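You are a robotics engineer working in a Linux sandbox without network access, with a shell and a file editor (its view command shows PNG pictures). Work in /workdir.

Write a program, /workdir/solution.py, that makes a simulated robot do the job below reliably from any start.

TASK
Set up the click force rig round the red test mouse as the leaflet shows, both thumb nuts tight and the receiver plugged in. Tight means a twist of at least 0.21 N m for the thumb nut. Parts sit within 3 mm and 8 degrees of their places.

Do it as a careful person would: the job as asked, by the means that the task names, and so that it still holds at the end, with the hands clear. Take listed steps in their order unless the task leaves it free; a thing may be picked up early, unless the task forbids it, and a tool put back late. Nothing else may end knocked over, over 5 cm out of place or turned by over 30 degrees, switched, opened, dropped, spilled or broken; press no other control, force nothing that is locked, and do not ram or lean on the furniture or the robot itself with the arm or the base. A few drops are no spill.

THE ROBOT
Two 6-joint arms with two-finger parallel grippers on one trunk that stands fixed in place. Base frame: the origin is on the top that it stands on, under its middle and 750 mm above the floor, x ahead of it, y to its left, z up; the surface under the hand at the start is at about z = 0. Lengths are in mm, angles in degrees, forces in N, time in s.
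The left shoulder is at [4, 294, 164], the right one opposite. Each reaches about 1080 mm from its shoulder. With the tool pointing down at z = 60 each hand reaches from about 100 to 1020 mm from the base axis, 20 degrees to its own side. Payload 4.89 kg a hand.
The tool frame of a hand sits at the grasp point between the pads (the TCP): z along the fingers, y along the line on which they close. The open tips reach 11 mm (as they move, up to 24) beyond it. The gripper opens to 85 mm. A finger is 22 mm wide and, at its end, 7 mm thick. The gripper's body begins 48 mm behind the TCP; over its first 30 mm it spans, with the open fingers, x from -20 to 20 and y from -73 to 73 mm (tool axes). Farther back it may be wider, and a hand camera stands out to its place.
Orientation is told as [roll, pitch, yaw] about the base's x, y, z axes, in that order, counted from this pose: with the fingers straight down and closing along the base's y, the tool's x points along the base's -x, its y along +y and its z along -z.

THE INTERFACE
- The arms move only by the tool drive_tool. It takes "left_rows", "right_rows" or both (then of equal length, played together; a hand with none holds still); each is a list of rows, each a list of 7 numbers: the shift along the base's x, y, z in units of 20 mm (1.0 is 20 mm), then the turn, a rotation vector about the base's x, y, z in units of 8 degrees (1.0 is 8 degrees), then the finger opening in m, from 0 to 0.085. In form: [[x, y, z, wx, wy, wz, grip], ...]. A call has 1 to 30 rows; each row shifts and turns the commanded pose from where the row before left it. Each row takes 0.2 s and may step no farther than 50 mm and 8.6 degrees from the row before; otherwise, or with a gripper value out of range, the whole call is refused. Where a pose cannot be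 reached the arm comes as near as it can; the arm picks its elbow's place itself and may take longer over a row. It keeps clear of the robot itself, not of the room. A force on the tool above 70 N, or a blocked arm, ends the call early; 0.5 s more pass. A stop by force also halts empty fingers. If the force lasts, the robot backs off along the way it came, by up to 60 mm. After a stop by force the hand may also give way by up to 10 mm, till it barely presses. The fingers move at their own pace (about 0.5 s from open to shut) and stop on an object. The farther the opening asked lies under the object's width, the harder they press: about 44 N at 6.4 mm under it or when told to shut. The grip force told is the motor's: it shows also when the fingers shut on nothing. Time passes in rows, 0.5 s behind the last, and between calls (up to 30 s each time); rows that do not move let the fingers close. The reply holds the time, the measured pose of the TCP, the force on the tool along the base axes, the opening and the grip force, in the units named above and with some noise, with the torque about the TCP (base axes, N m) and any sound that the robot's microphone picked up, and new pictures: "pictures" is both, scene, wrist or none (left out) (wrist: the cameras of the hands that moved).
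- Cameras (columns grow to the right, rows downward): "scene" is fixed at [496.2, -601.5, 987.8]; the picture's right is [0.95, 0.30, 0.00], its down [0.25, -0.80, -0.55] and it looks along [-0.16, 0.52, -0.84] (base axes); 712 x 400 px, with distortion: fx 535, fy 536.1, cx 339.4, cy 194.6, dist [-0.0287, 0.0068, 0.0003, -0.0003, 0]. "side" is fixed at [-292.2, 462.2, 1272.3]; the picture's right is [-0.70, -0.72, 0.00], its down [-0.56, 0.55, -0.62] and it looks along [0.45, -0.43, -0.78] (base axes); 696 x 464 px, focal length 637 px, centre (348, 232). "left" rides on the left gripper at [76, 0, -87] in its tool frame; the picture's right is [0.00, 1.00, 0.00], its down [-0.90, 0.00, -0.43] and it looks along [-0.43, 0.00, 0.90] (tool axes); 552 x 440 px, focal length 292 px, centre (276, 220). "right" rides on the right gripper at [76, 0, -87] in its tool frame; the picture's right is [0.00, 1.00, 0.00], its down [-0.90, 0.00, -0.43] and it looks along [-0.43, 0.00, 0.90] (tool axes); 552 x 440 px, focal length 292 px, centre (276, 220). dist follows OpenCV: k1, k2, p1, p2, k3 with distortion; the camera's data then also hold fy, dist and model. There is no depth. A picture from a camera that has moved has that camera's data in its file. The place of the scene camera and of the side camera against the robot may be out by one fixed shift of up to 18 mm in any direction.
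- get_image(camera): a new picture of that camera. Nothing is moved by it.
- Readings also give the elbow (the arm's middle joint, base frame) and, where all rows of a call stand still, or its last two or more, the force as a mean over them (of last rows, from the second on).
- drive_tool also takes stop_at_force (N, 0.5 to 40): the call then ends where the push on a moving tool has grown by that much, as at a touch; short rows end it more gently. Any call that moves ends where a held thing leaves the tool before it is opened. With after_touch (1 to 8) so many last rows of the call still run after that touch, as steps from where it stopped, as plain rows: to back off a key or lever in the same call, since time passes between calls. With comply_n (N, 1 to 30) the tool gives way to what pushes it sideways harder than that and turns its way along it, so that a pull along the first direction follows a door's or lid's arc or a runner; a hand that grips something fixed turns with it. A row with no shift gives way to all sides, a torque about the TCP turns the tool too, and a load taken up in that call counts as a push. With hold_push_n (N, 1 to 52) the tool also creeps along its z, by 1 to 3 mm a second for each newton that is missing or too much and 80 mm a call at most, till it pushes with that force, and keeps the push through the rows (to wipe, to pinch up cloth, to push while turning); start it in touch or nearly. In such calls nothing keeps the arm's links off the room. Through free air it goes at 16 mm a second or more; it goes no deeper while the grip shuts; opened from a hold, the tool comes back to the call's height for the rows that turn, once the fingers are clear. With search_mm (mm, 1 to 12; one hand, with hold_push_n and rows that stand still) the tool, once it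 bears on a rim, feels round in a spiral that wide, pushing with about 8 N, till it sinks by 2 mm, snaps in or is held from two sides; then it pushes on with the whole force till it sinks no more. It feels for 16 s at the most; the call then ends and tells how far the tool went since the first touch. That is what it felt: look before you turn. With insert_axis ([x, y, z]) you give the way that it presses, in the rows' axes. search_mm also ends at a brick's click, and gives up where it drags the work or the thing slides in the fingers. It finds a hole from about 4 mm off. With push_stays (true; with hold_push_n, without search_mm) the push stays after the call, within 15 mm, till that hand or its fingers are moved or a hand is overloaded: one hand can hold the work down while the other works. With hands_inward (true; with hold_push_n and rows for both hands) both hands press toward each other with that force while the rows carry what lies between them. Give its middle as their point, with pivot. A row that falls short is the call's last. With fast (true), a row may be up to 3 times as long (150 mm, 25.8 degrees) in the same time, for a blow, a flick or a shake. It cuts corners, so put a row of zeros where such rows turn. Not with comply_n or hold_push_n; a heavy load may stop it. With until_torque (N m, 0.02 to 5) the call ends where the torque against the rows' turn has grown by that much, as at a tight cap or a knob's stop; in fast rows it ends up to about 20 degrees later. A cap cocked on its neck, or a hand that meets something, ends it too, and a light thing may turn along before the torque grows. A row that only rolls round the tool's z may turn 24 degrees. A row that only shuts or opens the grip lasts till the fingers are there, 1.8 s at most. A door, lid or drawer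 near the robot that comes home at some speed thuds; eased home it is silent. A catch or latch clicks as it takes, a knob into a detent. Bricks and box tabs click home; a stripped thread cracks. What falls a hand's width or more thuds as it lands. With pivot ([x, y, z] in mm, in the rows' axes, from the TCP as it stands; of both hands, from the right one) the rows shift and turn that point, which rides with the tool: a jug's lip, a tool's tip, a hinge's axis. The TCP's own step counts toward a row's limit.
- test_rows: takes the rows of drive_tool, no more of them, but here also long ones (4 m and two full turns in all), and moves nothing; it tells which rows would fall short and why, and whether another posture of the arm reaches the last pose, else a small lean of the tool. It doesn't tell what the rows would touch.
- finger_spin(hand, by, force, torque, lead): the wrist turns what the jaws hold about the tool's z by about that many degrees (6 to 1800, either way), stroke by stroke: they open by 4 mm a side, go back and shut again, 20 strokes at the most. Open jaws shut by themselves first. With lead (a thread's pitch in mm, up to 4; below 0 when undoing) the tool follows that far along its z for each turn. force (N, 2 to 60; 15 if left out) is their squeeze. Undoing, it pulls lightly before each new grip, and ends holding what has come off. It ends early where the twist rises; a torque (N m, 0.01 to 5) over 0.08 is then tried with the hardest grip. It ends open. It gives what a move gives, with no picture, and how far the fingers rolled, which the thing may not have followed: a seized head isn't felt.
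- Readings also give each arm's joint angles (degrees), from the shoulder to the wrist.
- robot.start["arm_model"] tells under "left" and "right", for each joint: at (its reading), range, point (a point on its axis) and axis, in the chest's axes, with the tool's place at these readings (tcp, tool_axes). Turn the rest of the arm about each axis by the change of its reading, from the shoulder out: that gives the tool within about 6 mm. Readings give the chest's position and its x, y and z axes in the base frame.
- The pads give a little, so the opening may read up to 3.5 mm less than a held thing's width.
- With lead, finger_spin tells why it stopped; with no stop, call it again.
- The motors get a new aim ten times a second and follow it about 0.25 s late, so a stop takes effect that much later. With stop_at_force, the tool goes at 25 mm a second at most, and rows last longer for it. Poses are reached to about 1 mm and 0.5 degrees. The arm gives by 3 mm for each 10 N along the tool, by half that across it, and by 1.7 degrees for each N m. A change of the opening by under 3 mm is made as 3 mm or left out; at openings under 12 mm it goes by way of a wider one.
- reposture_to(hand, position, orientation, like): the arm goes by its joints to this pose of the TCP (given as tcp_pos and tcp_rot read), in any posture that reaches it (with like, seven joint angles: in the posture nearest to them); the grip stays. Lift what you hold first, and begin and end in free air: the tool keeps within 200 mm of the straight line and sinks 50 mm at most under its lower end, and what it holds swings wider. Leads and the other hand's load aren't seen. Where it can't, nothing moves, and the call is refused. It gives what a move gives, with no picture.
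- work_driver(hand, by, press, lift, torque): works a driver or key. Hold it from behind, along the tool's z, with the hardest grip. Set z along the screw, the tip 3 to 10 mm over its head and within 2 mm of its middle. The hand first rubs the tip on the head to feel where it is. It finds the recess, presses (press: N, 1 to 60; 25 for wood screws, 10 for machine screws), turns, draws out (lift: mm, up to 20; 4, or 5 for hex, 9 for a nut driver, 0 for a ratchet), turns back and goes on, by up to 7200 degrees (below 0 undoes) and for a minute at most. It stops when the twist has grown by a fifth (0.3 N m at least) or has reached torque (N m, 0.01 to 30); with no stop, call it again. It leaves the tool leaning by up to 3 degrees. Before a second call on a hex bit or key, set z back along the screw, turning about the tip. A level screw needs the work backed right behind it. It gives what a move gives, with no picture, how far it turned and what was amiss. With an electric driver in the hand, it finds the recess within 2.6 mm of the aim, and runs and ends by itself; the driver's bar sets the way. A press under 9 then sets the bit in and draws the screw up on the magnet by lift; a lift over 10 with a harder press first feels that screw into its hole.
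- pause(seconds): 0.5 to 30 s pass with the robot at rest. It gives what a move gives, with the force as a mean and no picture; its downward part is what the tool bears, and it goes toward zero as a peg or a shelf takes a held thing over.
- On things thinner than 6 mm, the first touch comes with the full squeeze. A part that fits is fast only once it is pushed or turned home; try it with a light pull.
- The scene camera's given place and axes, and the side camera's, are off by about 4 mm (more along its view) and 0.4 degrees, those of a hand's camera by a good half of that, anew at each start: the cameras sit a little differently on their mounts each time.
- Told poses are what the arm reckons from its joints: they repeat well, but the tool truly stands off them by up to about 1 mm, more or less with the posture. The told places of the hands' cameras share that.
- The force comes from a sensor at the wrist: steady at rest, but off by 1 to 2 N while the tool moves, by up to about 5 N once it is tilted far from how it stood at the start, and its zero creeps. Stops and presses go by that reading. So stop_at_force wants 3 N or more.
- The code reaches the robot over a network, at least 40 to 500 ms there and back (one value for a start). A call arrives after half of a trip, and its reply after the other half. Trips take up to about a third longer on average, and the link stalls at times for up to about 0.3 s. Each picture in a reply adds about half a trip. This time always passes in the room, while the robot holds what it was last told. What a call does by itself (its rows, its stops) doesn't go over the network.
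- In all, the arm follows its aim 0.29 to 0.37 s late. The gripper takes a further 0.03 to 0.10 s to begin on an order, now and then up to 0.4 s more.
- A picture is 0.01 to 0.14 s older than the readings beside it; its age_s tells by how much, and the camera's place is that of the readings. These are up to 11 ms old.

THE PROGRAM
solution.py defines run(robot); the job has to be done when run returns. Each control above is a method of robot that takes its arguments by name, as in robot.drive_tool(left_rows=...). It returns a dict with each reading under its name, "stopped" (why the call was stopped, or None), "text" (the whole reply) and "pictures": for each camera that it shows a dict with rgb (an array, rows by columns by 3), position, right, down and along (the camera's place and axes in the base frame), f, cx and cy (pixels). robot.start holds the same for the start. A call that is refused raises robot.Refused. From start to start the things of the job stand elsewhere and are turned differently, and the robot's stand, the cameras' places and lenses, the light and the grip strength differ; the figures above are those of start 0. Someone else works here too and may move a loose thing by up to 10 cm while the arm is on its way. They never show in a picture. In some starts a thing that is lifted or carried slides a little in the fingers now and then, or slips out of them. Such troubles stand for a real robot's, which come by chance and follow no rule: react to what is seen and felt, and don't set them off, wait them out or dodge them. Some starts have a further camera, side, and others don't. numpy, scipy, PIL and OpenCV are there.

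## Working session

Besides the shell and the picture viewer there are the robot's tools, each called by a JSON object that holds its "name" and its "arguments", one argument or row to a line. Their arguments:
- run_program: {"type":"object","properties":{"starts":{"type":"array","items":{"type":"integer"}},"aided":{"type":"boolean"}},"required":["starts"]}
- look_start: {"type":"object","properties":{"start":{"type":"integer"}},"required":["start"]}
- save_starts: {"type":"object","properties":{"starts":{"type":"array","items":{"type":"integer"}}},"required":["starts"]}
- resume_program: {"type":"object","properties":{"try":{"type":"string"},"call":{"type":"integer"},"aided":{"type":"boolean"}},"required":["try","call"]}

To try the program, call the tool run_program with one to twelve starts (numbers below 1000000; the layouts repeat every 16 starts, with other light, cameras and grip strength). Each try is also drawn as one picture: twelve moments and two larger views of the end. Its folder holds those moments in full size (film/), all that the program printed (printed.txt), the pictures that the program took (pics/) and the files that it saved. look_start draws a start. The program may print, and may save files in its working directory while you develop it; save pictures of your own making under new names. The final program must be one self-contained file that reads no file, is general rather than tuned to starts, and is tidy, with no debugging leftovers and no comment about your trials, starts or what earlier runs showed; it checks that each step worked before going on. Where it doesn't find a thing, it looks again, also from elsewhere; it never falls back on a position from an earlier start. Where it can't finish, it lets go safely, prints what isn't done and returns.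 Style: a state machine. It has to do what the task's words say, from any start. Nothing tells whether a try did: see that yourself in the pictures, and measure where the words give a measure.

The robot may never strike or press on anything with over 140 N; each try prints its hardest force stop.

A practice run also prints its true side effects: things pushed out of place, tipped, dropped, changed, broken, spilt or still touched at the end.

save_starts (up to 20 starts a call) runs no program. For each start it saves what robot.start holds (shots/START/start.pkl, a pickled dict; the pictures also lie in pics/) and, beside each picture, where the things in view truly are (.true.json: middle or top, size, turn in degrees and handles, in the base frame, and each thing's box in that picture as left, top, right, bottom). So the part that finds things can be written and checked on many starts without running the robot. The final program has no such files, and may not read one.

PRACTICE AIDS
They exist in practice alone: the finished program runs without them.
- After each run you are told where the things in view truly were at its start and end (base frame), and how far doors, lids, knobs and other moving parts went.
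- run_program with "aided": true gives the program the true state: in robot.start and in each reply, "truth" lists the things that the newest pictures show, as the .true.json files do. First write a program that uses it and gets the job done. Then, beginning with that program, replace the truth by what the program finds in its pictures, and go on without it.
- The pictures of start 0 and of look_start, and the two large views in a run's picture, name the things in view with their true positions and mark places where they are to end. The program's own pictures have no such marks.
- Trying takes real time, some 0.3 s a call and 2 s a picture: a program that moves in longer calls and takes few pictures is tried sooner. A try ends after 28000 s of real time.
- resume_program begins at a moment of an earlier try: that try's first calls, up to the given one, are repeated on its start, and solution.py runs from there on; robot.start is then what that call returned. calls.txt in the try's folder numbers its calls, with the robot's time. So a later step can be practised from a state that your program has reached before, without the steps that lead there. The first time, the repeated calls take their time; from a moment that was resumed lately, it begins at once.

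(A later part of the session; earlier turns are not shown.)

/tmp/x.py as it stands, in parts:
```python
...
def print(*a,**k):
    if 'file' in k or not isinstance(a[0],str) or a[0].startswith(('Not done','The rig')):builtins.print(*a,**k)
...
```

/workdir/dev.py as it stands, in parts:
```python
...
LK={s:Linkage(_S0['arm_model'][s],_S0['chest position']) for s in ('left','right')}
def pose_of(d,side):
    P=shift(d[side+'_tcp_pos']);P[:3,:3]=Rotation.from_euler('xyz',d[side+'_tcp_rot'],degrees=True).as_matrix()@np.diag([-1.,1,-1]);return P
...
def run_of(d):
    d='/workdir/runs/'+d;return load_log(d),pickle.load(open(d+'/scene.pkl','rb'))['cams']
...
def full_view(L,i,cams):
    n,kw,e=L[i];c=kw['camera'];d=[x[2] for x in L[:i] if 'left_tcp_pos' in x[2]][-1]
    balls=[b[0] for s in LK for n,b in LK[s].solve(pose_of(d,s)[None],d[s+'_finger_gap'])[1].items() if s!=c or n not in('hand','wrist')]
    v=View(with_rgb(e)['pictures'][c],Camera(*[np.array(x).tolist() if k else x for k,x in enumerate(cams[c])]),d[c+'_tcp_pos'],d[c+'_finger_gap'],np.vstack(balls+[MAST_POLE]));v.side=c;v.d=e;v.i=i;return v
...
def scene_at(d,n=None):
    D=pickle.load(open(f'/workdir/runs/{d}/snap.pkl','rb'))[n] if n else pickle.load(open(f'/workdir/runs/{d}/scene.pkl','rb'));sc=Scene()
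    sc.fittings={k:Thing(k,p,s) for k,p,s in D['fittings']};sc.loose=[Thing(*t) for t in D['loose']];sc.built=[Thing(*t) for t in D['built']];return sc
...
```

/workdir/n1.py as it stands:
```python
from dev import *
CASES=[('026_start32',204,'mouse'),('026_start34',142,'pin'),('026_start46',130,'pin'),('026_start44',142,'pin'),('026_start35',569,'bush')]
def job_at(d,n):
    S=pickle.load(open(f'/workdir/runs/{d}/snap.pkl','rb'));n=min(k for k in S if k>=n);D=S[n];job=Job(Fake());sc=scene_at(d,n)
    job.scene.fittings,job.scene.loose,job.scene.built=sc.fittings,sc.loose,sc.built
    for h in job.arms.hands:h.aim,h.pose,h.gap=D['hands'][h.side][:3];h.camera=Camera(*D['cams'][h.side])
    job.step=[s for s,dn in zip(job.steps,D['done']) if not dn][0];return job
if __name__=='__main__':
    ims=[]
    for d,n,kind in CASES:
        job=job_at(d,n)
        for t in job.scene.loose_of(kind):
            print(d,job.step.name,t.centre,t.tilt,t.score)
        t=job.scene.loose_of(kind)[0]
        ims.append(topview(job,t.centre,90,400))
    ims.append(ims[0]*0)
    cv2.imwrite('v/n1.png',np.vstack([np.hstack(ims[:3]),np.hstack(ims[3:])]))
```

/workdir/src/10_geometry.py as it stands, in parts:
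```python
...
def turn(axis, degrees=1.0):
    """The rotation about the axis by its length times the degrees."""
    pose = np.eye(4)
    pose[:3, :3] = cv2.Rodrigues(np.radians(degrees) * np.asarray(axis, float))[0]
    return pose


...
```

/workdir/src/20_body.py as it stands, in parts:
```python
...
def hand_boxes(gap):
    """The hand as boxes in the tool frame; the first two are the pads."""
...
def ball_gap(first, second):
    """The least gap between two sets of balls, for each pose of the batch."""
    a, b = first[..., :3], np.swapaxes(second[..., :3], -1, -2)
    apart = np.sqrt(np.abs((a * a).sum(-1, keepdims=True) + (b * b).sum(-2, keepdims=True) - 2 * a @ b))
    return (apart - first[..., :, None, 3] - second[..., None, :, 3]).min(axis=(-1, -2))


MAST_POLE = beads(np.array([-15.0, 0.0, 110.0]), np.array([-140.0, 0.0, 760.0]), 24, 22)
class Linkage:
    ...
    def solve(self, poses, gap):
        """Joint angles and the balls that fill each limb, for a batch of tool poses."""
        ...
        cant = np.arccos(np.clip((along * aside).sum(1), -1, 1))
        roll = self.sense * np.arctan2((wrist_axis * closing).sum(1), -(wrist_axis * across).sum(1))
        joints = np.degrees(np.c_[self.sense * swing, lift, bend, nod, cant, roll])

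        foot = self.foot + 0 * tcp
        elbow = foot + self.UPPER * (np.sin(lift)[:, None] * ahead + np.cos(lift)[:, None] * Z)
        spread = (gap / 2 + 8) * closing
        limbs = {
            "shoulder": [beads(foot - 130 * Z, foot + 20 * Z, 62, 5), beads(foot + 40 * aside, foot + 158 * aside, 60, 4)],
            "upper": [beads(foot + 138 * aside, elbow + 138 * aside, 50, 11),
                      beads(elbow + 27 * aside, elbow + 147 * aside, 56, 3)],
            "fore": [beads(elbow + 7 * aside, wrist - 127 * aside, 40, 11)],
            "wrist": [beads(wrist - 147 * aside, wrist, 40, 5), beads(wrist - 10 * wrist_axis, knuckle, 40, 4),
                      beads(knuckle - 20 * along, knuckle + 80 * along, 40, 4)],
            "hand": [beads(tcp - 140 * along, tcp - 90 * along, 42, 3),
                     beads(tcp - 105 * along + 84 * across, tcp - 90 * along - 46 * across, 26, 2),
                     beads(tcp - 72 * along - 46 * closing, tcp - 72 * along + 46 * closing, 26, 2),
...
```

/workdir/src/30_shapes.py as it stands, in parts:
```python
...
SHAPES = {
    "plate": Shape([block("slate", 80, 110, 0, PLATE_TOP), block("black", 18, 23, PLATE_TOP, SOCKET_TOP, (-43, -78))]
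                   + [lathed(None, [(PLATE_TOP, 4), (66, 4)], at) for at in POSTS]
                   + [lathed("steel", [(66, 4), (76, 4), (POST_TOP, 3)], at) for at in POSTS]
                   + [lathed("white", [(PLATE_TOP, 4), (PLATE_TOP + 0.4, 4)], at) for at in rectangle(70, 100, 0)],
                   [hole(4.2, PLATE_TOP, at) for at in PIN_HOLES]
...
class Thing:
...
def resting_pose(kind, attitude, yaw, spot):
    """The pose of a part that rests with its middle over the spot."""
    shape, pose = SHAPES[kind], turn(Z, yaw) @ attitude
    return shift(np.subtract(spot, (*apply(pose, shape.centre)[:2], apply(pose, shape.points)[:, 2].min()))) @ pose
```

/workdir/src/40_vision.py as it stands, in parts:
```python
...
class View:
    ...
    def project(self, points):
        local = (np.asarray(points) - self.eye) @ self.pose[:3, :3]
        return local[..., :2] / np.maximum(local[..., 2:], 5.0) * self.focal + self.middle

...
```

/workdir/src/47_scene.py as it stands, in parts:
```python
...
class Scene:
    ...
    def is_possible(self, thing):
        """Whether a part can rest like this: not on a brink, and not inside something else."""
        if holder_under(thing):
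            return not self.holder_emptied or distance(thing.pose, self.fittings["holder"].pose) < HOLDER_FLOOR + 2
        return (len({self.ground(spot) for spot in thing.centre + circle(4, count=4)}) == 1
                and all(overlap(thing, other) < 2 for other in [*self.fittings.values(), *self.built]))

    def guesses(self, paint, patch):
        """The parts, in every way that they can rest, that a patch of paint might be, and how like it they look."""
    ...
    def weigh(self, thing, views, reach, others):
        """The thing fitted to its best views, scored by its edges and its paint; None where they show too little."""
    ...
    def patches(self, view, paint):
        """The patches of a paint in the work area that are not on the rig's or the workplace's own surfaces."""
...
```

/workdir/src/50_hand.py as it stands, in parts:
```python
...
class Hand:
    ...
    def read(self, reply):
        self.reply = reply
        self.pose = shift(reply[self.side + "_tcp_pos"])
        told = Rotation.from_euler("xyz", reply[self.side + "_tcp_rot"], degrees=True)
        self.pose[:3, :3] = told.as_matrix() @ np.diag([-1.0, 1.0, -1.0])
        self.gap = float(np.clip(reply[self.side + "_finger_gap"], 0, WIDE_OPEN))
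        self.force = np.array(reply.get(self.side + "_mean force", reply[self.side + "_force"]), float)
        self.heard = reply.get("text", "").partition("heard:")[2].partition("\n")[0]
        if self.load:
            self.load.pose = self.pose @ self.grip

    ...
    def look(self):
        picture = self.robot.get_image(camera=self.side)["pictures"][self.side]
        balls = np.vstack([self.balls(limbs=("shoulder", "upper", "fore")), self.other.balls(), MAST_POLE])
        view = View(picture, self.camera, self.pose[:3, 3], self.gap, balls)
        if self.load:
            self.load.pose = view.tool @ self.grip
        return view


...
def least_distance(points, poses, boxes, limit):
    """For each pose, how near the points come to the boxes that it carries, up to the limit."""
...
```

View /workdir/v/n9.png

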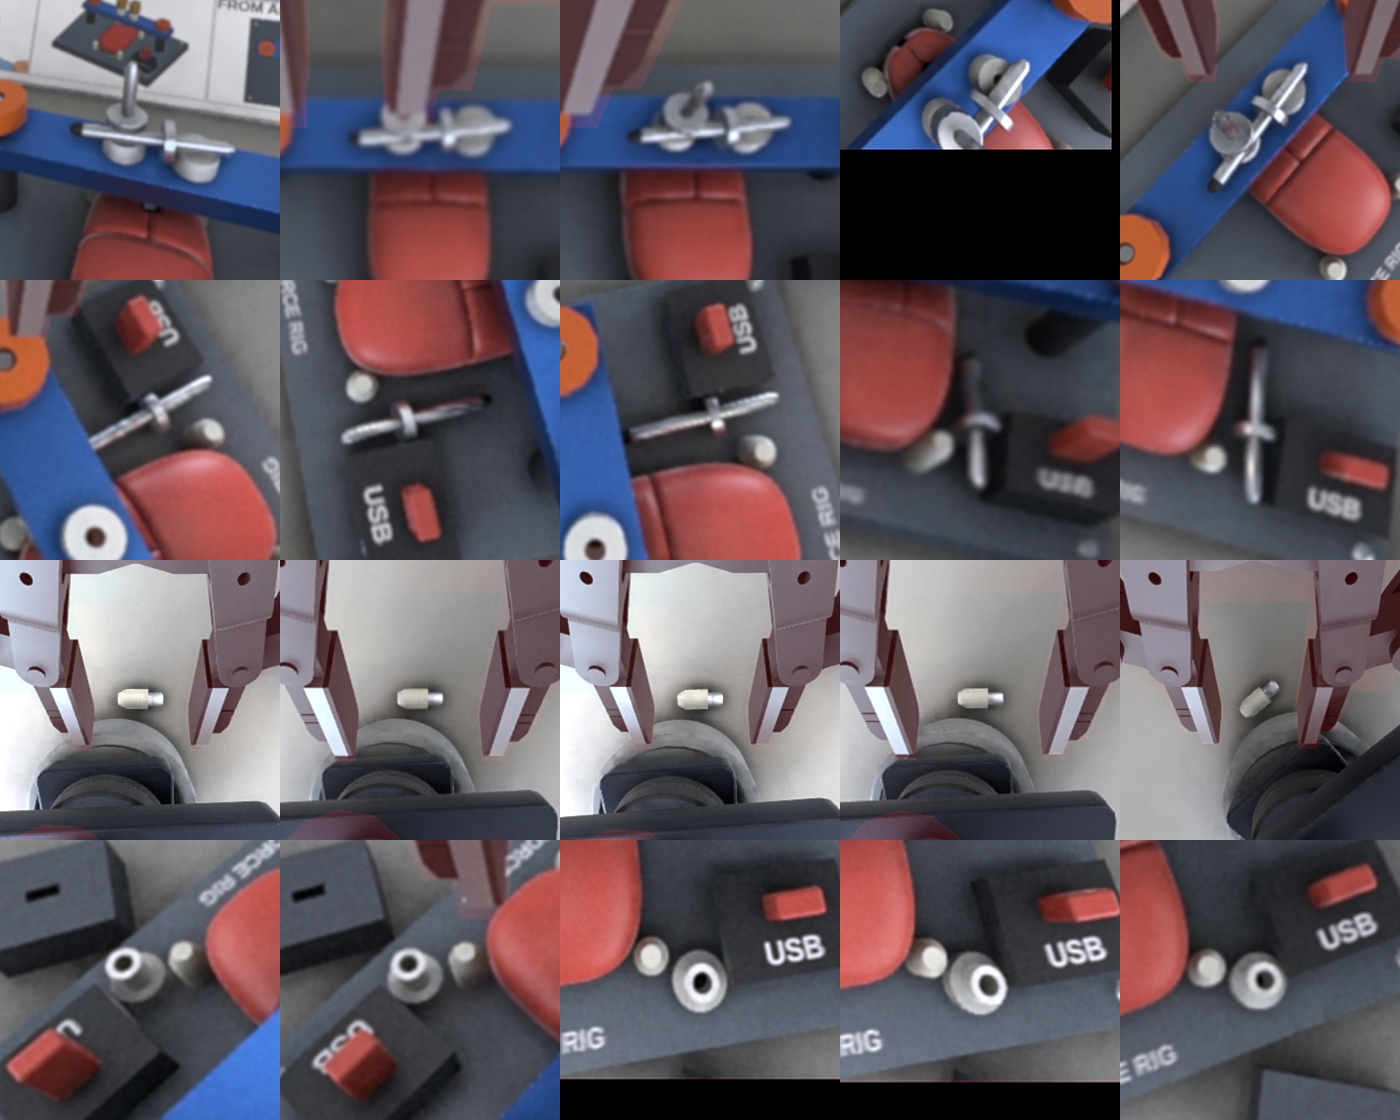

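```bash
cd /workdir; export OMP_NUM_THREADS=1; tail -8 runs/035_start55/notes.txt; cat > n9.py <<'E'
from n1 import *
L,C=run_of('035_start54')
for i in (140,150,170):
    print([l[:260] for l in L[i][2]['text'].split('\n') if not l.startswith(('left','right','clock','chest'))])
    e=L[i][2];B={s:LK[s].solve(pose_of(e,s)[None],e[s+'_finger_gap'])[1] for s in LK}
    print({(a,b):round(float(ball_gap(B['right'][a],B['left'][b])[0])) for a in ('fore','wrist','hand') for b in ('shoulder','upper')},{a:round(float(ball_gap(B['right'][a],MAST_POLE)[0])) for a in ('fore','wrist','hand')},least_distance(SHAPES['mast'].skin,pose_of(e,'right')[None],hand_boxes(e['right_finger_gap']),60))
d='035_start55';L,C=run_of(d);sc=scene_at(d,479);c=np.array([302,-124,24.])
for i in range(466,486):
    if L[i][0]=='get_image':
        v=full_view(L,i,C);true=Thing('bush',resting_pose('bush',turn(Y,180),0,(301.2,-124.1,14)));w=sc.weigh(true,[v],4,sc.things)
        ps=[p for p in sc.patches(v,'white') if np.linalg.norm(p.middle-v.project(c))<25]
        print(i,w and round(w.score,2),w and sc.is_possible(w),[(round(p.width),round(p.length),[(k.kind,round(k.tilt),round(l,2)) for k,l in sorted(sc.guesses('white',p),key=lambda g:-g[1])[:1]]) for p in ps])
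E
python n9.py | sed 's/np.float64//g' | cut -c1-400
```

```text
715  propped 2
717  propped 0
719  propped 0
721  propped 0
723  propped 1
725  propped 0
725 give_up
725 finish
[]
{('fore', 'shoulder'): 174, ('fore', 'upper'): 88, ('wrist', 'shoulder'): 75, ('wrist', 'upper'): 89, ('hand', 'shoulder'): 148, ('hand', 'upper'): 169} {'fore': 122, 'wrist': 115, 'hand': 48} [3.68]
[]
{('fore', 'shoulder'): 172, ('fore', 'upper'): 87, ('wrist', 'shoulder'): 73, ('wrist', 'upper'): 88, ('hand', 'shoulder'): 147, ('hand', 'upper'): 167} {'fore': 124, 'wrist': 117, 'hand': 49} [3.84]
[]
{('fore', 'shoulder'): 220, ('fore', 'upper'): 155, ('wrist', 'shoulder'): 93, ('wrist', 'upper'): 51, ('hand', 'shoulder'): 154, ('hand', 'upper'): 153} {'fore': 197, 'wrist': 142, 'hand': 52} [0.23]
467 0.8 True [(19, 24, [('bush', 180, 0.83)]), (13, 15, [('pin', 0, 0.84)])]
469 0.9 True [(20, 21, [('bush', 180, 0.92)]), (12, 12, [('pin', 0, 0.97)])]
472 0.72 True [(98, 188, [('pin', 0, 0.21)]), (25, 29, [('bush', 90, 0.84)]), (14, 19, [('pin', 0, 0.63)]), (16, 23, [('pin', 0, 0.81)]), (12, 12, [('pin', 0, 0.95)])]
474 0.74 True [(21, 33, [('bush', 180, 0.83)]), (26, 52, [('plunger', 81, 0.45)]), (19, 20, [('pin', 0, 0.85)]), (11, 13, [('pin', 0, 0.93)])]
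477 0.96 True [(20, 20, [('bush', 180, 1.06)]), (31, 31, [('bush', 0, 0.61)]), (13, 15, [('pin', 0, 0.92)])]
479 0.84 True [(51, 59, [('plunger', 81, 0.3)]), (20, 20, [('bush', 180, 0.93)]), (31, 33, [('bush', 0, 0.64)]), (12, 17, [('pin', 0, 0.76)])]
481 0.81 True [(46, 53, [('plunger', 81, 0.36)]), (19, 20, [('bush', 180, 0.99)]), (13, 16, [('pin', 0, 0.82)])]
483 0.89 True [(70, 83, [('pin', 0, 0.22)]), (75, 137, [('pin', 0, 0.21)]), (20, 20, [('bush', 180, 0.98)]), (28, 33, [('bush', 70, 0.6)]), (13, 16, [('pin', 0, 0.85)])]
485 None None []
```

```bash
cd /workdir && ls && cat build.sh && wc -l src/* && cat xrec.py && cat ed.py && grep -n "# DEV" src/* | head -50
```

```text
__pycache__
a.txt
b.txt
build.sh
d1.py
dev.py
e1.py
e2.py
e3.py
e4.py
e5.py
e6.py
e7.py
ed.py
g1.py
k2.npy
m1.py
m2.py
m3.py
m4.py
m5.py
m6.py
m7.py
m8.py
m9.py
meas.py
mk.py
mont.py
n1.py
n2.py
n3.py
n4.py
n5.py
n6.py
n7.py
n8.py
n9.py
nb.sh
nt.sh
o.png
p1.py
p2.py
p3.py
pics
q1.py
q2.py
q3.py
runs
scenes
shots
slid.py
solution.py
src
src_b18
src_b20
src_b25
src_b26
src_old
start0
t1.py
t2.py
top.py
tp.sh
v
w1.py
w10.py
w11.py
w12.py
w2.py
w3.py
w4.py
w5.py
w6.py
w7.py
w8.py
w9.py
x1.py
x10.py
x11.py
x12.py
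x2.py
x3.py
x4.py
x5.py
x6.py
x7.py
x8.py
x9.py
xlib.py
xm.py
xq.py
xrec.py
xs.py
cd /workdir; cat src/*.py xrec.py > solution.py; [ -n "$1" ] && echo "RESUME=('$1',$2)" >> solution.py; [ -n "$3" ] && cat $3 >> solution.py; python -m py_compile solution.py
   108 src/10_geometry.py
    99 src/20_body.py
   226 src/30_shapes.py
   265 src/40_vision.py
    84 src/45_finding.py
   279 src/47_scene.py
   269 src/50_hand.py
   320 src/60_planning.py
   186 src/65_crew.py
   537 src/70_job.py
  2373 total

import pickle,time,traceback
np.set_printoptions(suppress=True,linewidth=200,precision=2)
LOG=[]
class Rec:
    def __init__(s,r):
        s.r=r;s.start=r.start;s.Refused=r.Refused;s.n=0;s.pics=0;s.keep('start',{},r.start)
    def keep(s,name,kw,d):
        e=dict(d);e['pictures']={c:{k:v for k,v in p.items() if k!='rgb'} for c,p in d.get('pictures',{}).items()};LOG.append((name,kw,e))
    def __getattr__(s,name):
        def call(**kw):
            d=getattr(s.r,name)(**kw);s.n+=1;s.keep(name,kw,d);return d
        return call
def dump(job):
    return dict(fittings=[(t.kind,t.pose.copy(),t.score) for t in job.scene.fittings.values() if t],loose=[(t.kind,t.pose.copy(),t.score) for t in job.scene.loose],built=[(t.kind,t.pose.copy(),t.score) for t in job.scene.built],
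                cams={h.side:(h.camera.mount_error,list(h.camera.offsets[:12]),list(h.camera.tints)) for h in job.arms.hands},hands={h.side:(h.aim,h.pose,h.gap,h.load and h.load.kind,h.grip) for h in job.arms.hands})
NOTES=open('notes.txt','w');SNAP={};GRIPS={}
def said(hand):
    t=hand.reply['text'];return ' '.join(l for l in t.split('\n') if not l.startswith(('left','right','clock','chest'))).replace('; the commanded pose is now the measured one','')[:300]
JOB=[]
def note(job,*a):
    job=JOB[0]
    if a[0] in(' grip',' held'):GRIPS[job.robot.n]=(job.hand.load.kind,job.hand.grip.copy(),a[0])
    if a[0]=='choose':SNAP[job.robot.n]=dict(dump(job),trued=job.trued,done=[s.done for s in job.steps],offsets=[s.offset for s in job.steps],touched=[s.touched for s in job.steps])
    print(job.robot.n,*([job.step.name] if a[0]=='approach' else []),*[round(float(x),2) if isinstance(x,(float,np.floating)) else x for x in a],file=NOTES,flush=True)
def restore(job,D):
    job.scene.fittings={k:Thing(k,p,s) for k,p,s in D['fittings']};job.scene.loose=[Thing(*t) for t in D['loose']];job.scene.built=[Thing(*t) for t in D['built']]
    for h in job.arms.hands:h.camera=Camera(*D['cams'][h.side]);h.opening=h.gap
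    job.scene.built=[];job.scene.holder_emptied=not any(holder_under(t) for t in job.scene.loose);job.trued=D.get('trued',False)
    for s,d,o,t in zip(job.steps,D['done'],D.get('offsets',[OLD.get(RESUME[0],(-.6,0,0))]*17),D.get('touched',D['done'])):
        s.offset=o;s.touched=t
        if d:job.step=s;job.occupy_seat();s.fastened=s.done=True
OLD={'019_start18':(-.6,-.55,0),'019_start20':(-.68,.38,0),'019_start21':(-.57,.07,0),'019_start23':(-.78,.38,0)}
RESUME=None
def run(robot):
    global RESUME
    if robot.start['clock']>1:
        import glob
        for d in sorted(glob.glob('/workdir/runs/0[2-9]*'))[::-1]:
            try:L=pickle.load(open(d+'/log.pkl','rb'));S=pickle.load(open(d+'/snap.pkl','rb'))
            except Exception:continue
            hit=[k for k in S if k and k<len(L) and abs(L[k][2].get('clock',[e[2]['clock'] for e in L[:k] if 'clock' in e[2]][-1])-robot.start['clock'])<4 and all(np.abs(np.subtract([e[2][x] for e in L[:k+1] if x in e[2]][-1],robot.start[x])).max()<1.5 for x in('left_tcp_pos','right_tcp_pos'))]
            if hit:RESUME=(d.split('/')[-1],hit[0]);print('resume',RESUME);break
    if RESUME and 'arm_model' not in robot.start:robot.start['arm_model']=pickle.load(open('/workdir/shots/0/start.pkl','rb'))['arm_model']
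    job=Job(Rec(robot));t=time.time();JOB.append(job)
    try:
        if RESUME:
            restore(job,pickle.load(open(f'/workdir/runs/{RESUME[0]}/snap.pkl','rb'))[RESUME[1]]);job.survey=job.choose;job.surveyed=True;job.last_seen=job.scene.fittings['plate'].centre
        job.run()
    except Exception:traceback.print_exc()
    print(job.robot.n,'calls','real',round(time.time()-t),'cpu',round(time.process_time()))
    pickle.dump(dump(job),open('scene.pkl','wb'));pickle.dump(LOG,open('log.pkl','wb'));pickle.dump(GRIPS,open('grips.pkl','wb'));pickle.dump(SNAP,open('snap.pkl','wb'))
import glob
def sub(*pairs):
    for old,new in zip(pairs[::2],pairs[1::2]):
        hits=[f for f in sorted(glob.glob('/workdir/src/*.py')) if old in open(f).read()]
        assert len(hits)==1 and open(hits[0]).read().count(old)==1,(len(hits),old)
        s=open(hits[0]).read().replace(old,new);open(hits[0],'w').write(s)
def between(a,b,new):
    hits=[f for f in sorted(glob.glob('/workdir/src/*.py')) if a in open(f).read()];assert len(hits)==1,(hits,a)
    s=open(hits[0]).read();assert s.count(a)==1,a;i=s.index(a);j=len(s) if b is None else s.index(b,i+1);open(hits[0],'w').write(s[:i]+new+s[j:])
src/47_scene.py:210:        note(None, ' propped', len(pairs), *([best.centre, best.tilt, best.score] if best else []))  # DEV
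src/65_crew.py:92:        note(self, 'calib', hand.side, len(views), hand.camera.mount_error, pose[:3, 3], round(misfit, 2))  # DEV
src/65_crew.py:103:    note(None, ' rig', found.pose[:3, 3] - plate.pose[:3, 3], rotation_between(plate.pose, found.pose)[2], found.score, found.edges)  # DEV
src/65_crew.py:152:    note(None, ' on', step.kind, best.centre - apply(seat, best.shape.centre), best.tilt, best.score)  # DEV
src/65_crew.py:183:    note(None, ' held', best, np.array([score for score, _ in scores.values()]), (inverse(tool) @ scores[best][1] - hand.grip)[:3, 3], rotation_between(load.pose, scores[best][1]) @ closing)  # DEV
src/70_job.py:31:            note(self, state.__name__)  # DEV
src/70_job.py:36:                note(self, 'TROUBLE', trouble)  # DEV
src/70_job.py:94:        note(self, ' '.join(f'{t.kind[:4]}{t.score:.2f}' for t in sorted(self.scene.things, key=lambda t: t.kind)))  # DEV
src/70_job.py:156:            note(self, ' plan', plan.hand.side, plan.thing.centre, plan.pick.pose[:3, 3], plan.grip[:3, 3], plan.seats, plan.cost, plan.pick.opening)  # DEV
src/70_job.py:172:            note(self, ' seen', thing.centre - plan.thing.centre, thing.score, thing.tilt)  # DEV
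src/70_job.py:199:        note(self, ' shut', hand.gap, plan.hold.width, hand.pose[:3, 3] - plan.pick.pose[:3, 3], hand.force, hand.reply[hand.side + '_finger_force'])  # DEV
src/70_job.py:209:        note(self, ' grip', hand.grip[:3, 3] - plan.grip[:3, 3], found.score, found.edges)  # DEV
src/70_job.py:264:            note(self, ' guide', self.mouth[:3, 3] - raised(self.goal, step.depth)[:3, 3], found.pose[:3, 3] - ideal[:3, 3], found.score, found.edges)  # DEV
src/70_job.py:273:                note(self, ' offset', step.offset)  # DEV
src/70_job.py:286:        note(self, ' down', hand.pose[:3, 3] - home[:3, 3], hand.force)  # DEV
src/70_job.py:300:            note(self, ' in', caught, hand.pose[:3, 3] - mouth[:3, 3], hand.force)  # DEV
src/70_job.py:305:            note(self, ' search', hand.pose[:3, 3] - mouth[:3, 3], hand.force, said(hand))  # DEV
src/70_job.py:317:        note(self, ' down', caught, hand.pose[:3, 3] - home[:3, 3], hand.force)  # DEV
src/70_job.py:320:            note(self, ' press', hand.pose[:3, 3] - home[:3, 3], hand.force, said(hand))  # DEV
src/70_job.py:327:        note(self, ' plug', hand.pose[:3, 3] - tool_for(hand, self.goal)[:3, 3], hand.force, said(hand))  # DEV
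src/70_job.py:345:            note(self, ' spin', hand.pose[:3, 3], hand.gap, said(hand))  # DEV
src/70_job.py:388:                note(self, ' pinch', hand.gap, apply(inverse(pose) @ hand.pose, (0, 0, height)), hand.force)  # DEV
src/70_job.py:454:            note(self, ' footing', step.guide.footing)  # DEV
src/70_job.py:467:        note(self, ' pinch', hand.side, hand.gap, hand.force)  # DEV
```

```bash
cd /workdir && cat src/10_geometry* src/20_body* src/30_shapes*
```

```text
"""Sets up the click force rig round the red test mouse, in the order of its leaflet.

Lengths are in mm, angles in degrees, forces in N. A pose is a 4 x 4 matrix in the base frame.
"""
import copy
import functools
import itertools
from dataclasses import dataclass, field, replace

import cv2
import numpy as np
from scipy.ndimage import value_indices
from scipy.optimize import least_squares
from scipy.sparse.csgraph import dijkstra
from scipy.spatial import ConvexHull, cKDTree
from scipy.spatial.transform import Rotation

# ---------------------------------------------------------------------------- geometry

X, Y, Z = np.eye(3)


class Trouble(Exception):
    """A step did not work out as planned."""


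def shift(*vector):
    pose = np.eye(4)
    pose[:3, 3] = np.ravel(vector)
    return pose


def turn(axis, degrees=1.0):
    """The rotation about the axis by its length times the degrees."""
    pose = np.eye(4)
    pose[:3, :3] = cv2.Rodrigues(np.radians(degrees) * np.asarray(axis, float))[0]
    return pose


def apply(pose, points):
    return np.asarray(points, float) @ pose[:3, :3].T + pose[:3, 3]


def inverse(pose):
    return np.linalg.inv(pose)


def unit(vectors):
    return vectors / (np.linalg.norm(vectors, axis=-1, keepdims=True) + 1e-12)


def heading(vector):
    return float(np.degrees(np.arctan2(vector[1], vector[0])))


def wrapped(degrees, period=360.0):
    return (degrees + period / 2) % period - period / 2


def rotation_between(start, end):
    """The rotation vector, in degrees and base axes, that turns one pose into the other."""
    return Rotation.from_matrix(end[:3, :3] @ start[:3, :3].T).as_rotvec(degrees=True)


def mean_pose(poses):
    mean = np.mean(poses, axis=0)
    mean[:3, :3] = Rotation.from_matrix(np.array(poses)[:, :3, :3]).mean().as_matrix()
    return mean


def distance(first, second):
    return float(np.linalg.norm(first[:3, 3] - second[:3, 3]))


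def raised(pose, height):
    return shift(0, 0, height) @ pose


def backed_off(tools, far):
    """Poses of the tool, moved as nearly straight up as they can without the fingers moving sideways."""
    closing, moved = tools[..., :3, 1], tools.copy()
    moved[..., :3, 3] += far * unit(Z - closing * closing[..., 2:])
    return moved


def upright(point, yaw=0.0):
    return shift(point) @ turn(Z, yaw)


def tool_pose(point, yaw=0.0, lean=0.0):
    """The tool pointing down; a positive lean raises its camera's side."""
    return upright(point, yaw) @ turn(Y, 180.0 + lean)


def box_corners(low, high):
    return np.array(list(itertools.product(*zip(low, high))), float)


def circle(radius, z=0.0, centre=(0.0, 0.0), count=32):
    angles = np.arange(count) * 2 * np.pi / count
    return np.c_[centre[0] + radius * np.cos(angles), centre[1] + radius * np.sin(angles), np.full(count, z)]


def rectangle(half_x, half_y, z, centre=(0.0, 0.0)):
    return np.array([[centre[0] + a * half_x, centre[1] + b * half_y, z]
                     for a, b in ((1, 1), (-1, 1), (-1, -1), (1, -1))], float)


# ---------------------------------------------------------------------------- the robot's body

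CAMERA_MOUNT = shift(75.7, 0, -87.3) @ turn(Y, -25.55) @ turn(Z, 90)
WIDE_OPEN = 85.0
FOOT_RADIUS = 85.0  # of the flange that an arm stands on


def tip_reach(gap):
    """How far the finger tips, which swing on links, reach beyond the TCP."""
    return float(np.sqrt(57.15 ** 2 - (gap / 2 - 5.6) ** 2)) - 32.75


def hand_boxes(gap):
    """The hand as boxes in the tool frame; the first two are the pads."""
    tip, half = tip_reach(gap), gap / 2
    finger = [(11, half, half + 7.5, tip - 38, tip),
              (8, half, half + 14, tip - 38, tip - 8),
              (13.5, half, half + 22, tip - 56, tip - 38),
              (13.5, half, max(half + 31, 44), -58, tip - 45),
              (20, min(half, 22), half + 16, -60, tip - 58),
              (14, 0, max(half + 31, 66), -98, -56)]
    boxes = []
    for half_x, inner, outer, back, front in finger:
        boxes += [[(-half_x, inner, back), (half_x, outer, front)], [(-half_x, -outer, back), (half_x, -inner, front)]]
    boxes += [[(-32, -42, -85), (32, 42, -56)], [(-40, -42, -150), (40, 42, -80)],
              [(-64, -17, -118), (-30, 17, -64)], [(30, -17, -128), (104, 17, -80)]]
    return np.array(boxes, float)


def beads(start, end, radius, count):
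    """Balls (x, y, z, radius) in a row, for a batch of poses."""
    share = np.linspace(0, 1, count)[:, None]
    centres = start[..., None, :] * (1 - share) + end[..., None, :] * share
    return np.concatenate([centres, np.full(centres.shape[:-1] + (1,), float(radius))], axis=-1)


def ball_gap(first, second):
    """The least gap between two sets of balls, for each pose of the batch."""
    a, b = first[..., :3], np.swapaxes(second[..., :3], -1, -2)
    apart = np.sqrt(np.abs((a * a).sum(-1, keepdims=True) + (b * b).sum(-2, keepdims=True) - 2 * a @ b))
    return (apart - first[..., :, None, 3] - second[..., None, :, 3]).min(axis=(-1, -2))


MAST_POLE = beads(np.array([-15.0, 0.0, 110.0]), np.array([-140.0, 0.0, 760.0]), 24, 22)


class Linkage:
    """An arm's kinematics in its working posture, elbow up and wrist ahead."""
    UPPER, FORE, SIDESTEP, WRIST, TOOL = 425.0, 392.0, 134.0, 100.0, 242.0

    def __init__(self, model, chest):
        self.foot = np.add(chest, model["point"][0])
        self.sense = float(np.sign(model["axis"][0][2]))
        self.limits = np.delete(np.array(model["range"]), 2, axis=0)

    def easy_yaw(self, point):
        """The yaw of a tool pointing down at this point that leaves the last joint in the middle of its range."""
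        flat = (point - self.foot)[:2]
        return heading(flat) - self.sense * np.degrees(np.arcsin(min(self.SIDESTEP / np.linalg.norm(flat), 1.0)))

    def solve(self, poses, gap):
        """Joint angles and the balls that fill each limb, for a batch of tool poses."""
        tcp, across, closing, along = (poses[:, :3, k] for k in (3, 0, 1, 2))
        knuckle = tcp - self.TOOL * along
        flat = knuckle - self.foot
        radius = np.maximum(np.hypot(flat[:, 0], flat[:, 1]), self.SIDESTEP)
        swing = np.arctan2(flat[:, 1], flat[:, 0]) - self.sense * np.arcsin(self.SIDESTEP / radius)
        ahead = np.c_[np.cos(swing), np.sin(swing), 0 * swing]
        aside = self.sense * np.cross(Z, ahead)
        wrist_axis = self.sense * unit(np.cross(along, aside))
        wrist = knuckle - self.WRIST * wrist_axis
        out, up = ((wrist - self.foot) * ahead).sum(1), wrist[:, 2] - self.foot[2]
        cosine = (out ** 2 + up ** 2 - self.UPPER ** 2 - self.FORE ** 2) / (2 * self.UPPER * self.FORE)
        bend = np.arccos(np.clip(cosine, -1, 1))
        lift = np.arctan2(out, up) - np.arctan2(self.FORE * np.sin(bend), self.UPPER + self.FORE * np.cos(bend))
        nod = lift + bend + np.arctan2(wrist_axis[:, 2], (wrist_axis * ahead).sum(1))
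        cant = np.arccos(np.clip((along * aside).sum(1), -1, 1))
        roll = self.sense * np.arctan2((wrist_axis * closing).sum(1), -(wrist_axis * across).sum(1))
        joints = np.degrees(np.c_[self.sense * swing, lift, bend, nod, cant, roll])

        foot = self.foot + 0 * tcp
        elbow = foot + self.UPPER * (np.sin(lift)[:, None] * ahead + np.cos(lift)[:, None] * Z)
        spread = (gap / 2 + 8) * closing
        limbs = {
            "shoulder": [beads(foot - 130 * Z, foot + 20 * Z, 62, 5), beads(foot + 40 * aside, foot + 158 * aside, 60, 4)],
            "upper": [beads(foot + 138 * aside, elbow + 138 * aside, 50, 11),
                      beads(elbow + 27 * aside, elbow + 147 * aside, 56, 3)],
            "fore": [beads(elbow + 7 * aside, wrist - 127 * aside, 40, 11)],
            "wrist": [beads(wrist - 147 * aside, wrist, 40, 5), beads(wrist - 10 * wrist_axis, knuckle, 40, 4),
                      beads(knuckle - 20 * along, knuckle + 80 * along, 40, 4)],
            "hand": [beads(tcp - 140 * along, tcp - 90 * along, 42, 3),
                     beads(tcp - 105 * along + 84 * across, tcp - 90 * along - 46 * across, 26, 2),
                     beads(tcp - 72 * along - 46 * closing, tcp - 72 * along + 46 * closing, 26, 2),
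                     beads(tcp - 32 * along + spread + 8 * closing, tcp + 10 * along + spread, 15, 3),
                     beads(tcp - 32 * along - spread - 8 * closing, tcp + 10 * along - spread, 15, 3)],
        }
        return joints, {name: np.concatenate(rows, axis=1) for name, rows in limbs.items()}


# ---------------------------------------------------------------------------- shapes of the things

# For each paint, the direction in RGB in which it stands out from what lies round it.
CONTRAST = {
    "white": (0.33, 0.33, 0.33), "steel": (0.33, 0.33, 0.33), "cream": (1.5, 1.5, -2.0), "black": (-0.33, -0.33, -0.33),
    "slate": (-0.9, -0.3, 0.4), "hole": (-0.33, -0.33, -0.33), "red": (0.6, -0.4, -0.2),
    "orange": (0.5, 0.0, -0.5), "brass": (0.4, 0.2, -0.6), "blue": (-0.6, 0.0, 0.5), "wheel": (-0.6, 0.4, 0.2),
}


class Piece:
    """A convex solid in one paint; one with no paint only hides and obstructs."""

    def __init__(self, paint, points):
        hull = ConvexHull(points)
        self.paint, self.points = paint, np.asarray(points, float)[hull.vertices]
        self.planes = np.unique(hull.equations.round(4), axis=0)
        self.centre = (self.points.min(0) + self.points.max(0)) / 2
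        self.radius = np.linalg.norm(self.points - self.centre, axis=1).max()

    def entry(self, eye, points):
        """Where each ray from the eye enters the solid: 1 at its point, infinite for a miss."""
        rays, entry = points - eye, np.full(len(points), np.inf)
        to_centre = self.centre - eye
        near = to_centre @ to_centre - (unit(rays) @ to_centre) ** 2 < self.radius ** 2
        if near.any():
            slope = rays[near] @ self.planes[:, :3].T
            share = -(self.planes[:, :3] @ eye + self.planes[:, 3]) / np.where(slope == 0, 1e-9, slope)
            enter, leave = np.where(slope < 0, share, 0).max(1), np.where(slope >= 0, share, np.inf).min(1)
            entry[near] = np.where(enter < leave, enter, np.inf)
        return entry

    def skin(self):
        """Points that cover the surface."""
        low, high = self.points.min(0), self.points.max(0)
        pitch = np.clip(self.radius / 12, 1.5, 6.0)
        ticks = [np.linspace(a, b, int((b - a) / pitch) + 2) for a, b in zip(low, high)]
        grid = np.stack(np.meshgrid(*ticks), axis=-1).reshape(-1, 3)
        heights = grid @ self.planes[:, :3].T + self.planes[:, 3]
        height, face = heights.max(1), heights.argmax(1)
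        shell = (height < 0.01) & (height > -0.9 * pitch)
        return np.vstack([self.points[::3], (grid - height[:, None] * self.planes[face, :3])[shell]])


class Shape:
    """Convex pieces, and flat marks on them: each a paint, an outline and the way that it faces."""

    def __init__(self, pieces, marks=()):
        self.pieces, self.marks = pieces, marks
        self.points = np.vstack([piece.points for piece in pieces])
        self.skin = np.vstack([piece.skin() for piece in pieces])
        self.centre = (self.points.min(0) + self.points.max(0)) / 2
        self.radius = np.linalg.norm(self.points - self.centre, axis=1).max()
        self.height = self.points[:, 2].max()
        self.boxes = np.array([[piece.points.min(0), piece.points.max(0)] for piece in pieces])


def lathed(paint, profile, centre=(0.0, 0.0)):
    return Piece(paint, np.vstack([circle(radius, z, centre) for z, radius in profile]))


def block(paint, half_x, half_y, bottom, top, centre=(0.0, 0.0)):
    return Piece(paint, np.vstack([rectangle(half_x, half_y, z, centre) for z in (bottom, top)]))


def hole(radius, z, centre=(0.0, 0.0)):
    return "hole", circle(radius, z, centre), Z


def bore(radius, top, centre=(0.0, 0.0)):
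    return [hole(radius, top, centre), ("hole", circle(radius, 0.0, centre), -Z)]


def mouse_layers(layers):
    """Rounded outlines, each given by its height, rear, front and half width."""
    along, across = circle(1.0, count=48)[:, :2].T
    along, across = np.sign(along) * np.abs(along) ** 0.68, np.sign(across) * np.abs(across) ** 0.68
    across *= 1 - 0.024 * along
    return np.vstack([np.c_[(front + rear + along * (front - rear)) / 2, across * half, np.full(48, z)]
                      for z, rear, front, half in layers])


# The rig's frame lies on the table under the middle of the plate, x toward the posts.
PLATE_TOP, POST_TOP, SOCKET_TOP, BUSH_TOP = 14.0, 79.0, 32.0, 75.0
PIN_HOLES = [(41.45, 26.42), (41.45, -26.42), (-47.8, 27.87), (-47.8, -27.87)]
POSTS = [(25.0, 78.0), (25.0, -78.0)]
GUIDES = [(25.0, 14.5), (25.0, -14.5)]
SOCKET = (-38.0, -78.0)
LETTERING = [rectangle(7, 45, PLATE_TOP, (-71, 25)), rectangle(7, 14, SOCKET_TOP, (-54, -78))]
BENCH_DEPTH = 205.0  # how far the bench is free behind the leaflet's lower edge
STATION_REACH = 560.0  # farther to the sides stand the leaflets of other stations
LEAFLET_SLANT = 60.3
BUTTON_TOP = 40.0  # of the mouse, under a guide
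DOWNHILL = 56.0  # the heading in which the left button slopes down there
COLLAR_TOP = 44.3  # over a plunger's tip
HOLDER_FLOOR = 9.0
RACK_TOP = 20.0
RACK_HOLES = [(x, y) for x in (24.0, -22.0) for y in (60.0, 20.0, -20.0, -60.0)]

SHAPES = {
    "plate": Shape([block("slate", 80, 110, 0, PLATE_TOP), block("black", 18, 23, PLATE_TOP, SOCKET_TOP, (-43, -78))]
                   + [lathed(None, [(PLATE_TOP, 4), (66, 4)], at) for at in POSTS]
                   + [lathed("steel", [(66, 4), (76, 4), (POST_TOP, 3)], at) for at in POSTS]
                   + [lathed("white", [(PLATE_TOP, 4), (PLATE_TOP + 0.4, 4)], at) for at in rectangle(70, 100, 0)],
                   [hole(4.2, PLATE_TOP, at) for at in PIN_HOLES]
                   + [("hole", rectangle(2.5, 6.25, SOCKET_TOP, SOCKET), Z)]),
    "rack": Shape([block("black", 45, 85, 0, RACK_TOP)],
                  [hole(radius, RACK_TOP, at) for at, radius in zip(RACK_HOLES, (6.25, 6.25, 3.2, 3.2) + (4.3,) * 4)]),
    "holder": Shape([block("black", 20, 25, 0, 20)]),
    "leaflet": Shape([Piece("white", apply(shift(0, 0, 4) @ turn(Y, -LEAFLET_SLANT), box_corners((0, -210, -3), (302, 210, 0)))),
                      Piece(None, apply(shift(0, 0, 4) @ turn(Y, -LEAFLET_SLANT), box_corners((0, -209, -9), (60, 209, -1)))),
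                      Piece(None, np.vstack([rectangle(85, 100, 0, (95, 0)), rectangle(1, 100, 200, (125, 0))]))]),
    "mast": Shape([lathed(None, [(0, 47), (85, 47)]), block(None, 84, 30, 85, 109, (-4, 0))]),
    "pin": Shape([lathed("steel", [(0, 2.8), (1.2, 3.9), (9, 3.9)]), lathed("cream", [(9, 6), (23, 6), (28.5, 3.4)])]),
    "spacer": Shape([lathed("black", [(0, 10), (40, 10)])], bore(4.4, 40)),
    "nut": Shape([lathed("black", [(0, 8), (3.4, 8)]), lathed("orange", [(3.4, 14.7), (15, 14.7)])], bore(4.2, 15)),
    "bush": Shape([lathed("white", [(0, 6), (11, 6)]), lathed("white", [(11, 9.5), (20, 9.5)])], bore(3.3, 20)),
    "weight": Shape([lathed("brass", [(0, 10.8), (18, 10.8)])], bore(3.3, 18)),
    "plunger": Shape([lathed("black", [(0, 1), (1.5, 2.1), (5.5, 3)]), lathed("steel", [(5.5, 2.7), (40.2, 2.7)]),
                      lathed("steel", [(40.2, 8.9), (COLLAR_TOP, 8.9)]),
                      lathed("steel", [(COLLAR_TOP, 2.6), (66, 2.6), (69, 1.4)])]),
    "spigot": Shape([lathed("white", [(COLLAR_TOP - 0.2, 8.7), (COLLAR_TOP, 8.7)]),  # a plunger's top, seen from above
                     lathed("steel", [(COLLAR_TOP, 2.7), (66, 2.7)]), lathed("white", [(66.5, 2.5), (69, 1.4)])]),
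    "bridge": Shape([block("blue", 95, 16, 0, 12)],
                    [rim for x, radius in ((78, 4.8), (-78, 4.8), (14.5, 6.25), (-14.5, 6.25))
                     for rim in bore(radius, 12, (x, 0))]),
    "receiver": Shape([block("steel", 2.25, 6, 0, 12),
                       Piece("red", np.vstack([block(None, 3.3, 7.3, 12, 33).points, block(None, 3.9, 7.9, 12.6, 32.4).points]))]),
    "mouse": Shape([Piece(None, mouse_layers([(0, -48, 48, 26), (6, -49, 49, 27)])),
                    Piece("red", mouse_layers([(6, -50, 50, 27.7), (12, -50.3, 50.3, 28), (18, -49.5, 48.8, 28.3),
                                               (24, -44.3, 38, 25.3), (29, -34.3, 18.6, 17), (32, -20, 0, 6)]))],
                   [("wheel", apply(shift(27.5, 0, 27.3) @ turn(Y, 14), rectangle(11.5, 4.5, 0)), Z)]),
}


@dataclass(eq=False)
class Hold:
    """A place where the pads can take a part, in the part's frame."""
    width: float
    band: tuple  # the stretch of the part's axis that should lie between the pads
    flat: float = 0.0  # half the length of the faces that the pads meet; 0 where the part is round
    closing: tuple = (0, 1, 0)
    floors: tuple = ()  # each a direction, and how far along it from the part's end the pads have to stay
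    penalty: float = 0.0  # holds that have one serve only to move the part to a better place
    aside: tuple = (0, 0)  # where the pads' middle is, off the part's axis
    bears: bool = True  # whether the part can be lifted by it, and not just dragged
    slack: float = 0.0  # how much narrower the part may get by turning between the pads

    def fills(self, gap):
        return max(self.width - self.slack - 4.5, 1) < gap < self.width + 2

    @property
    def face(self):
        return np.array([(self.aside[0] + x, self.aside[1], z)
                         for x in sorted({-self.flat, 0, self.flat}) for z in np.linspace(*self.band, 12)])


@dataclass
class Part:
    """What there is to know about a kind of part, apart from its shape."""
    count: int
    paint: str
    tilts: tuple  # at which it can rest on a level surface
    holds: list
    sunk: float  # the height on it that the pads have to stay above when it is seated
    symmetry: float = 0.0  # the turn about its axis that leaves it the same; 0 for any
    reversible: bool = False  # the same upside down


def by_the_ends(length, way=Z):
    return Hold(length, (length / 2,) * 2, 1.5, way, penalty=3.0)


PARTS = {
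    "mouse": Part(1, "red", (0,), [Hold(56, (8, 14), 10, way) for way in (Y, -Y)]
                  + [Hold(56, (17, 21), 10, way, penalty=3.0, bears=False) for way in (Y, -Y)], 4, symmetry=360),
    "bridge": Part(1, "blue", (0,), [Hold(32, (2, 12), 10, penalty=abs(x) / 30, aside=(x, 0), bears=abs(x) < 50)
                                     for x in (0, 40, -40, 80, -80)], 1, symmetry=180, reversible=True),
    "receiver": Part(1, "red", (0, 90), [Hold(15.5, (17, 33), 3.5, way) for way in (Y, -Y)]
                     + [Hold(7.8, (17, 33), 0, way, penalty=1.0) for way in (X, -X)]
                     + [by_the_ends(33, way) for way in (Z, -Z)], 12, symmetry=360),
    "nut": Part(2, "orange", (0, 180, 90), [Hold(29.5, (4, 15))], 2),
    "weight": Part(2, "brass", (0, 90), [Hold(22, (4, 18)), by_the_ends(18)], 0, reversible=True),
    "spacer": Part(2, "black", (0, 90), [Hold(20, (23, 40)), by_the_ends(40)], 0, reversible=True),
    "pin": Part(4, "white", (0, 90), [Hold(12, (11, 23)), by_the_ends(28.5)], 10),
    "bush": Part(2, "white", (0, 180, 90, 70), [Hold(19, (11, 20)), by_the_ends(20)], 11),
    "plunger": Part(2, "white", (80.7,), [Hold(6, (46, 66), floors=((Z, 46.0),)),
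                                          Hold(6, (18, 38), floors=((-Z, 30.5),), penalty=1.0)]
                    + [Hold(4.1, (42.2, 42.2), 1.5, Z, ((X, 13.0),), 4.0, (6.5, y)) for y in (0, 5, -5)], COLLAR_TOP),
}


@dataclass(eq=False)
class Thing:
    kind: str
    pose: np.ndarray
    score: float = 1.0
    sharpness: float = 0.0
    failures: int = 0

    @property
    def shape(self):
        return SHAPES[self.kind]

    @property
    def centre(self):
        return apply(self.pose, self.shape.centre)

    @property
    def tilt(self):
        return float(np.degrees(np.arccos(np.clip(self.pose[2, 2], -1, 1))))

    @property
    def at_rest(self):
        """The nearest attitude in which it would rest on a level surface."""
        part, spin = PARTS[self.kind], heading(self.pose[2, :2] * (-1, 1))
        tilt = min(part.tilts, key=lambda tilt: abs(tilt - self.tilt))
        return turn(Y, tilt) @ turn(Z, 90 * round(spin / 90) if part.symmetry else spin)


def resting_pose(kind, attitude, yaw, spot):
    """The pose of a part that rests with its middle over the spot."""
    shape, pose = SHAPES[kind], turn(Z, yaw) @ attitude
    return shift(np.subtract(spot, (*apply(pose, shape.centre)[:2], apply(pose, shape.points)[:, 2].min()))) @ pose
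```

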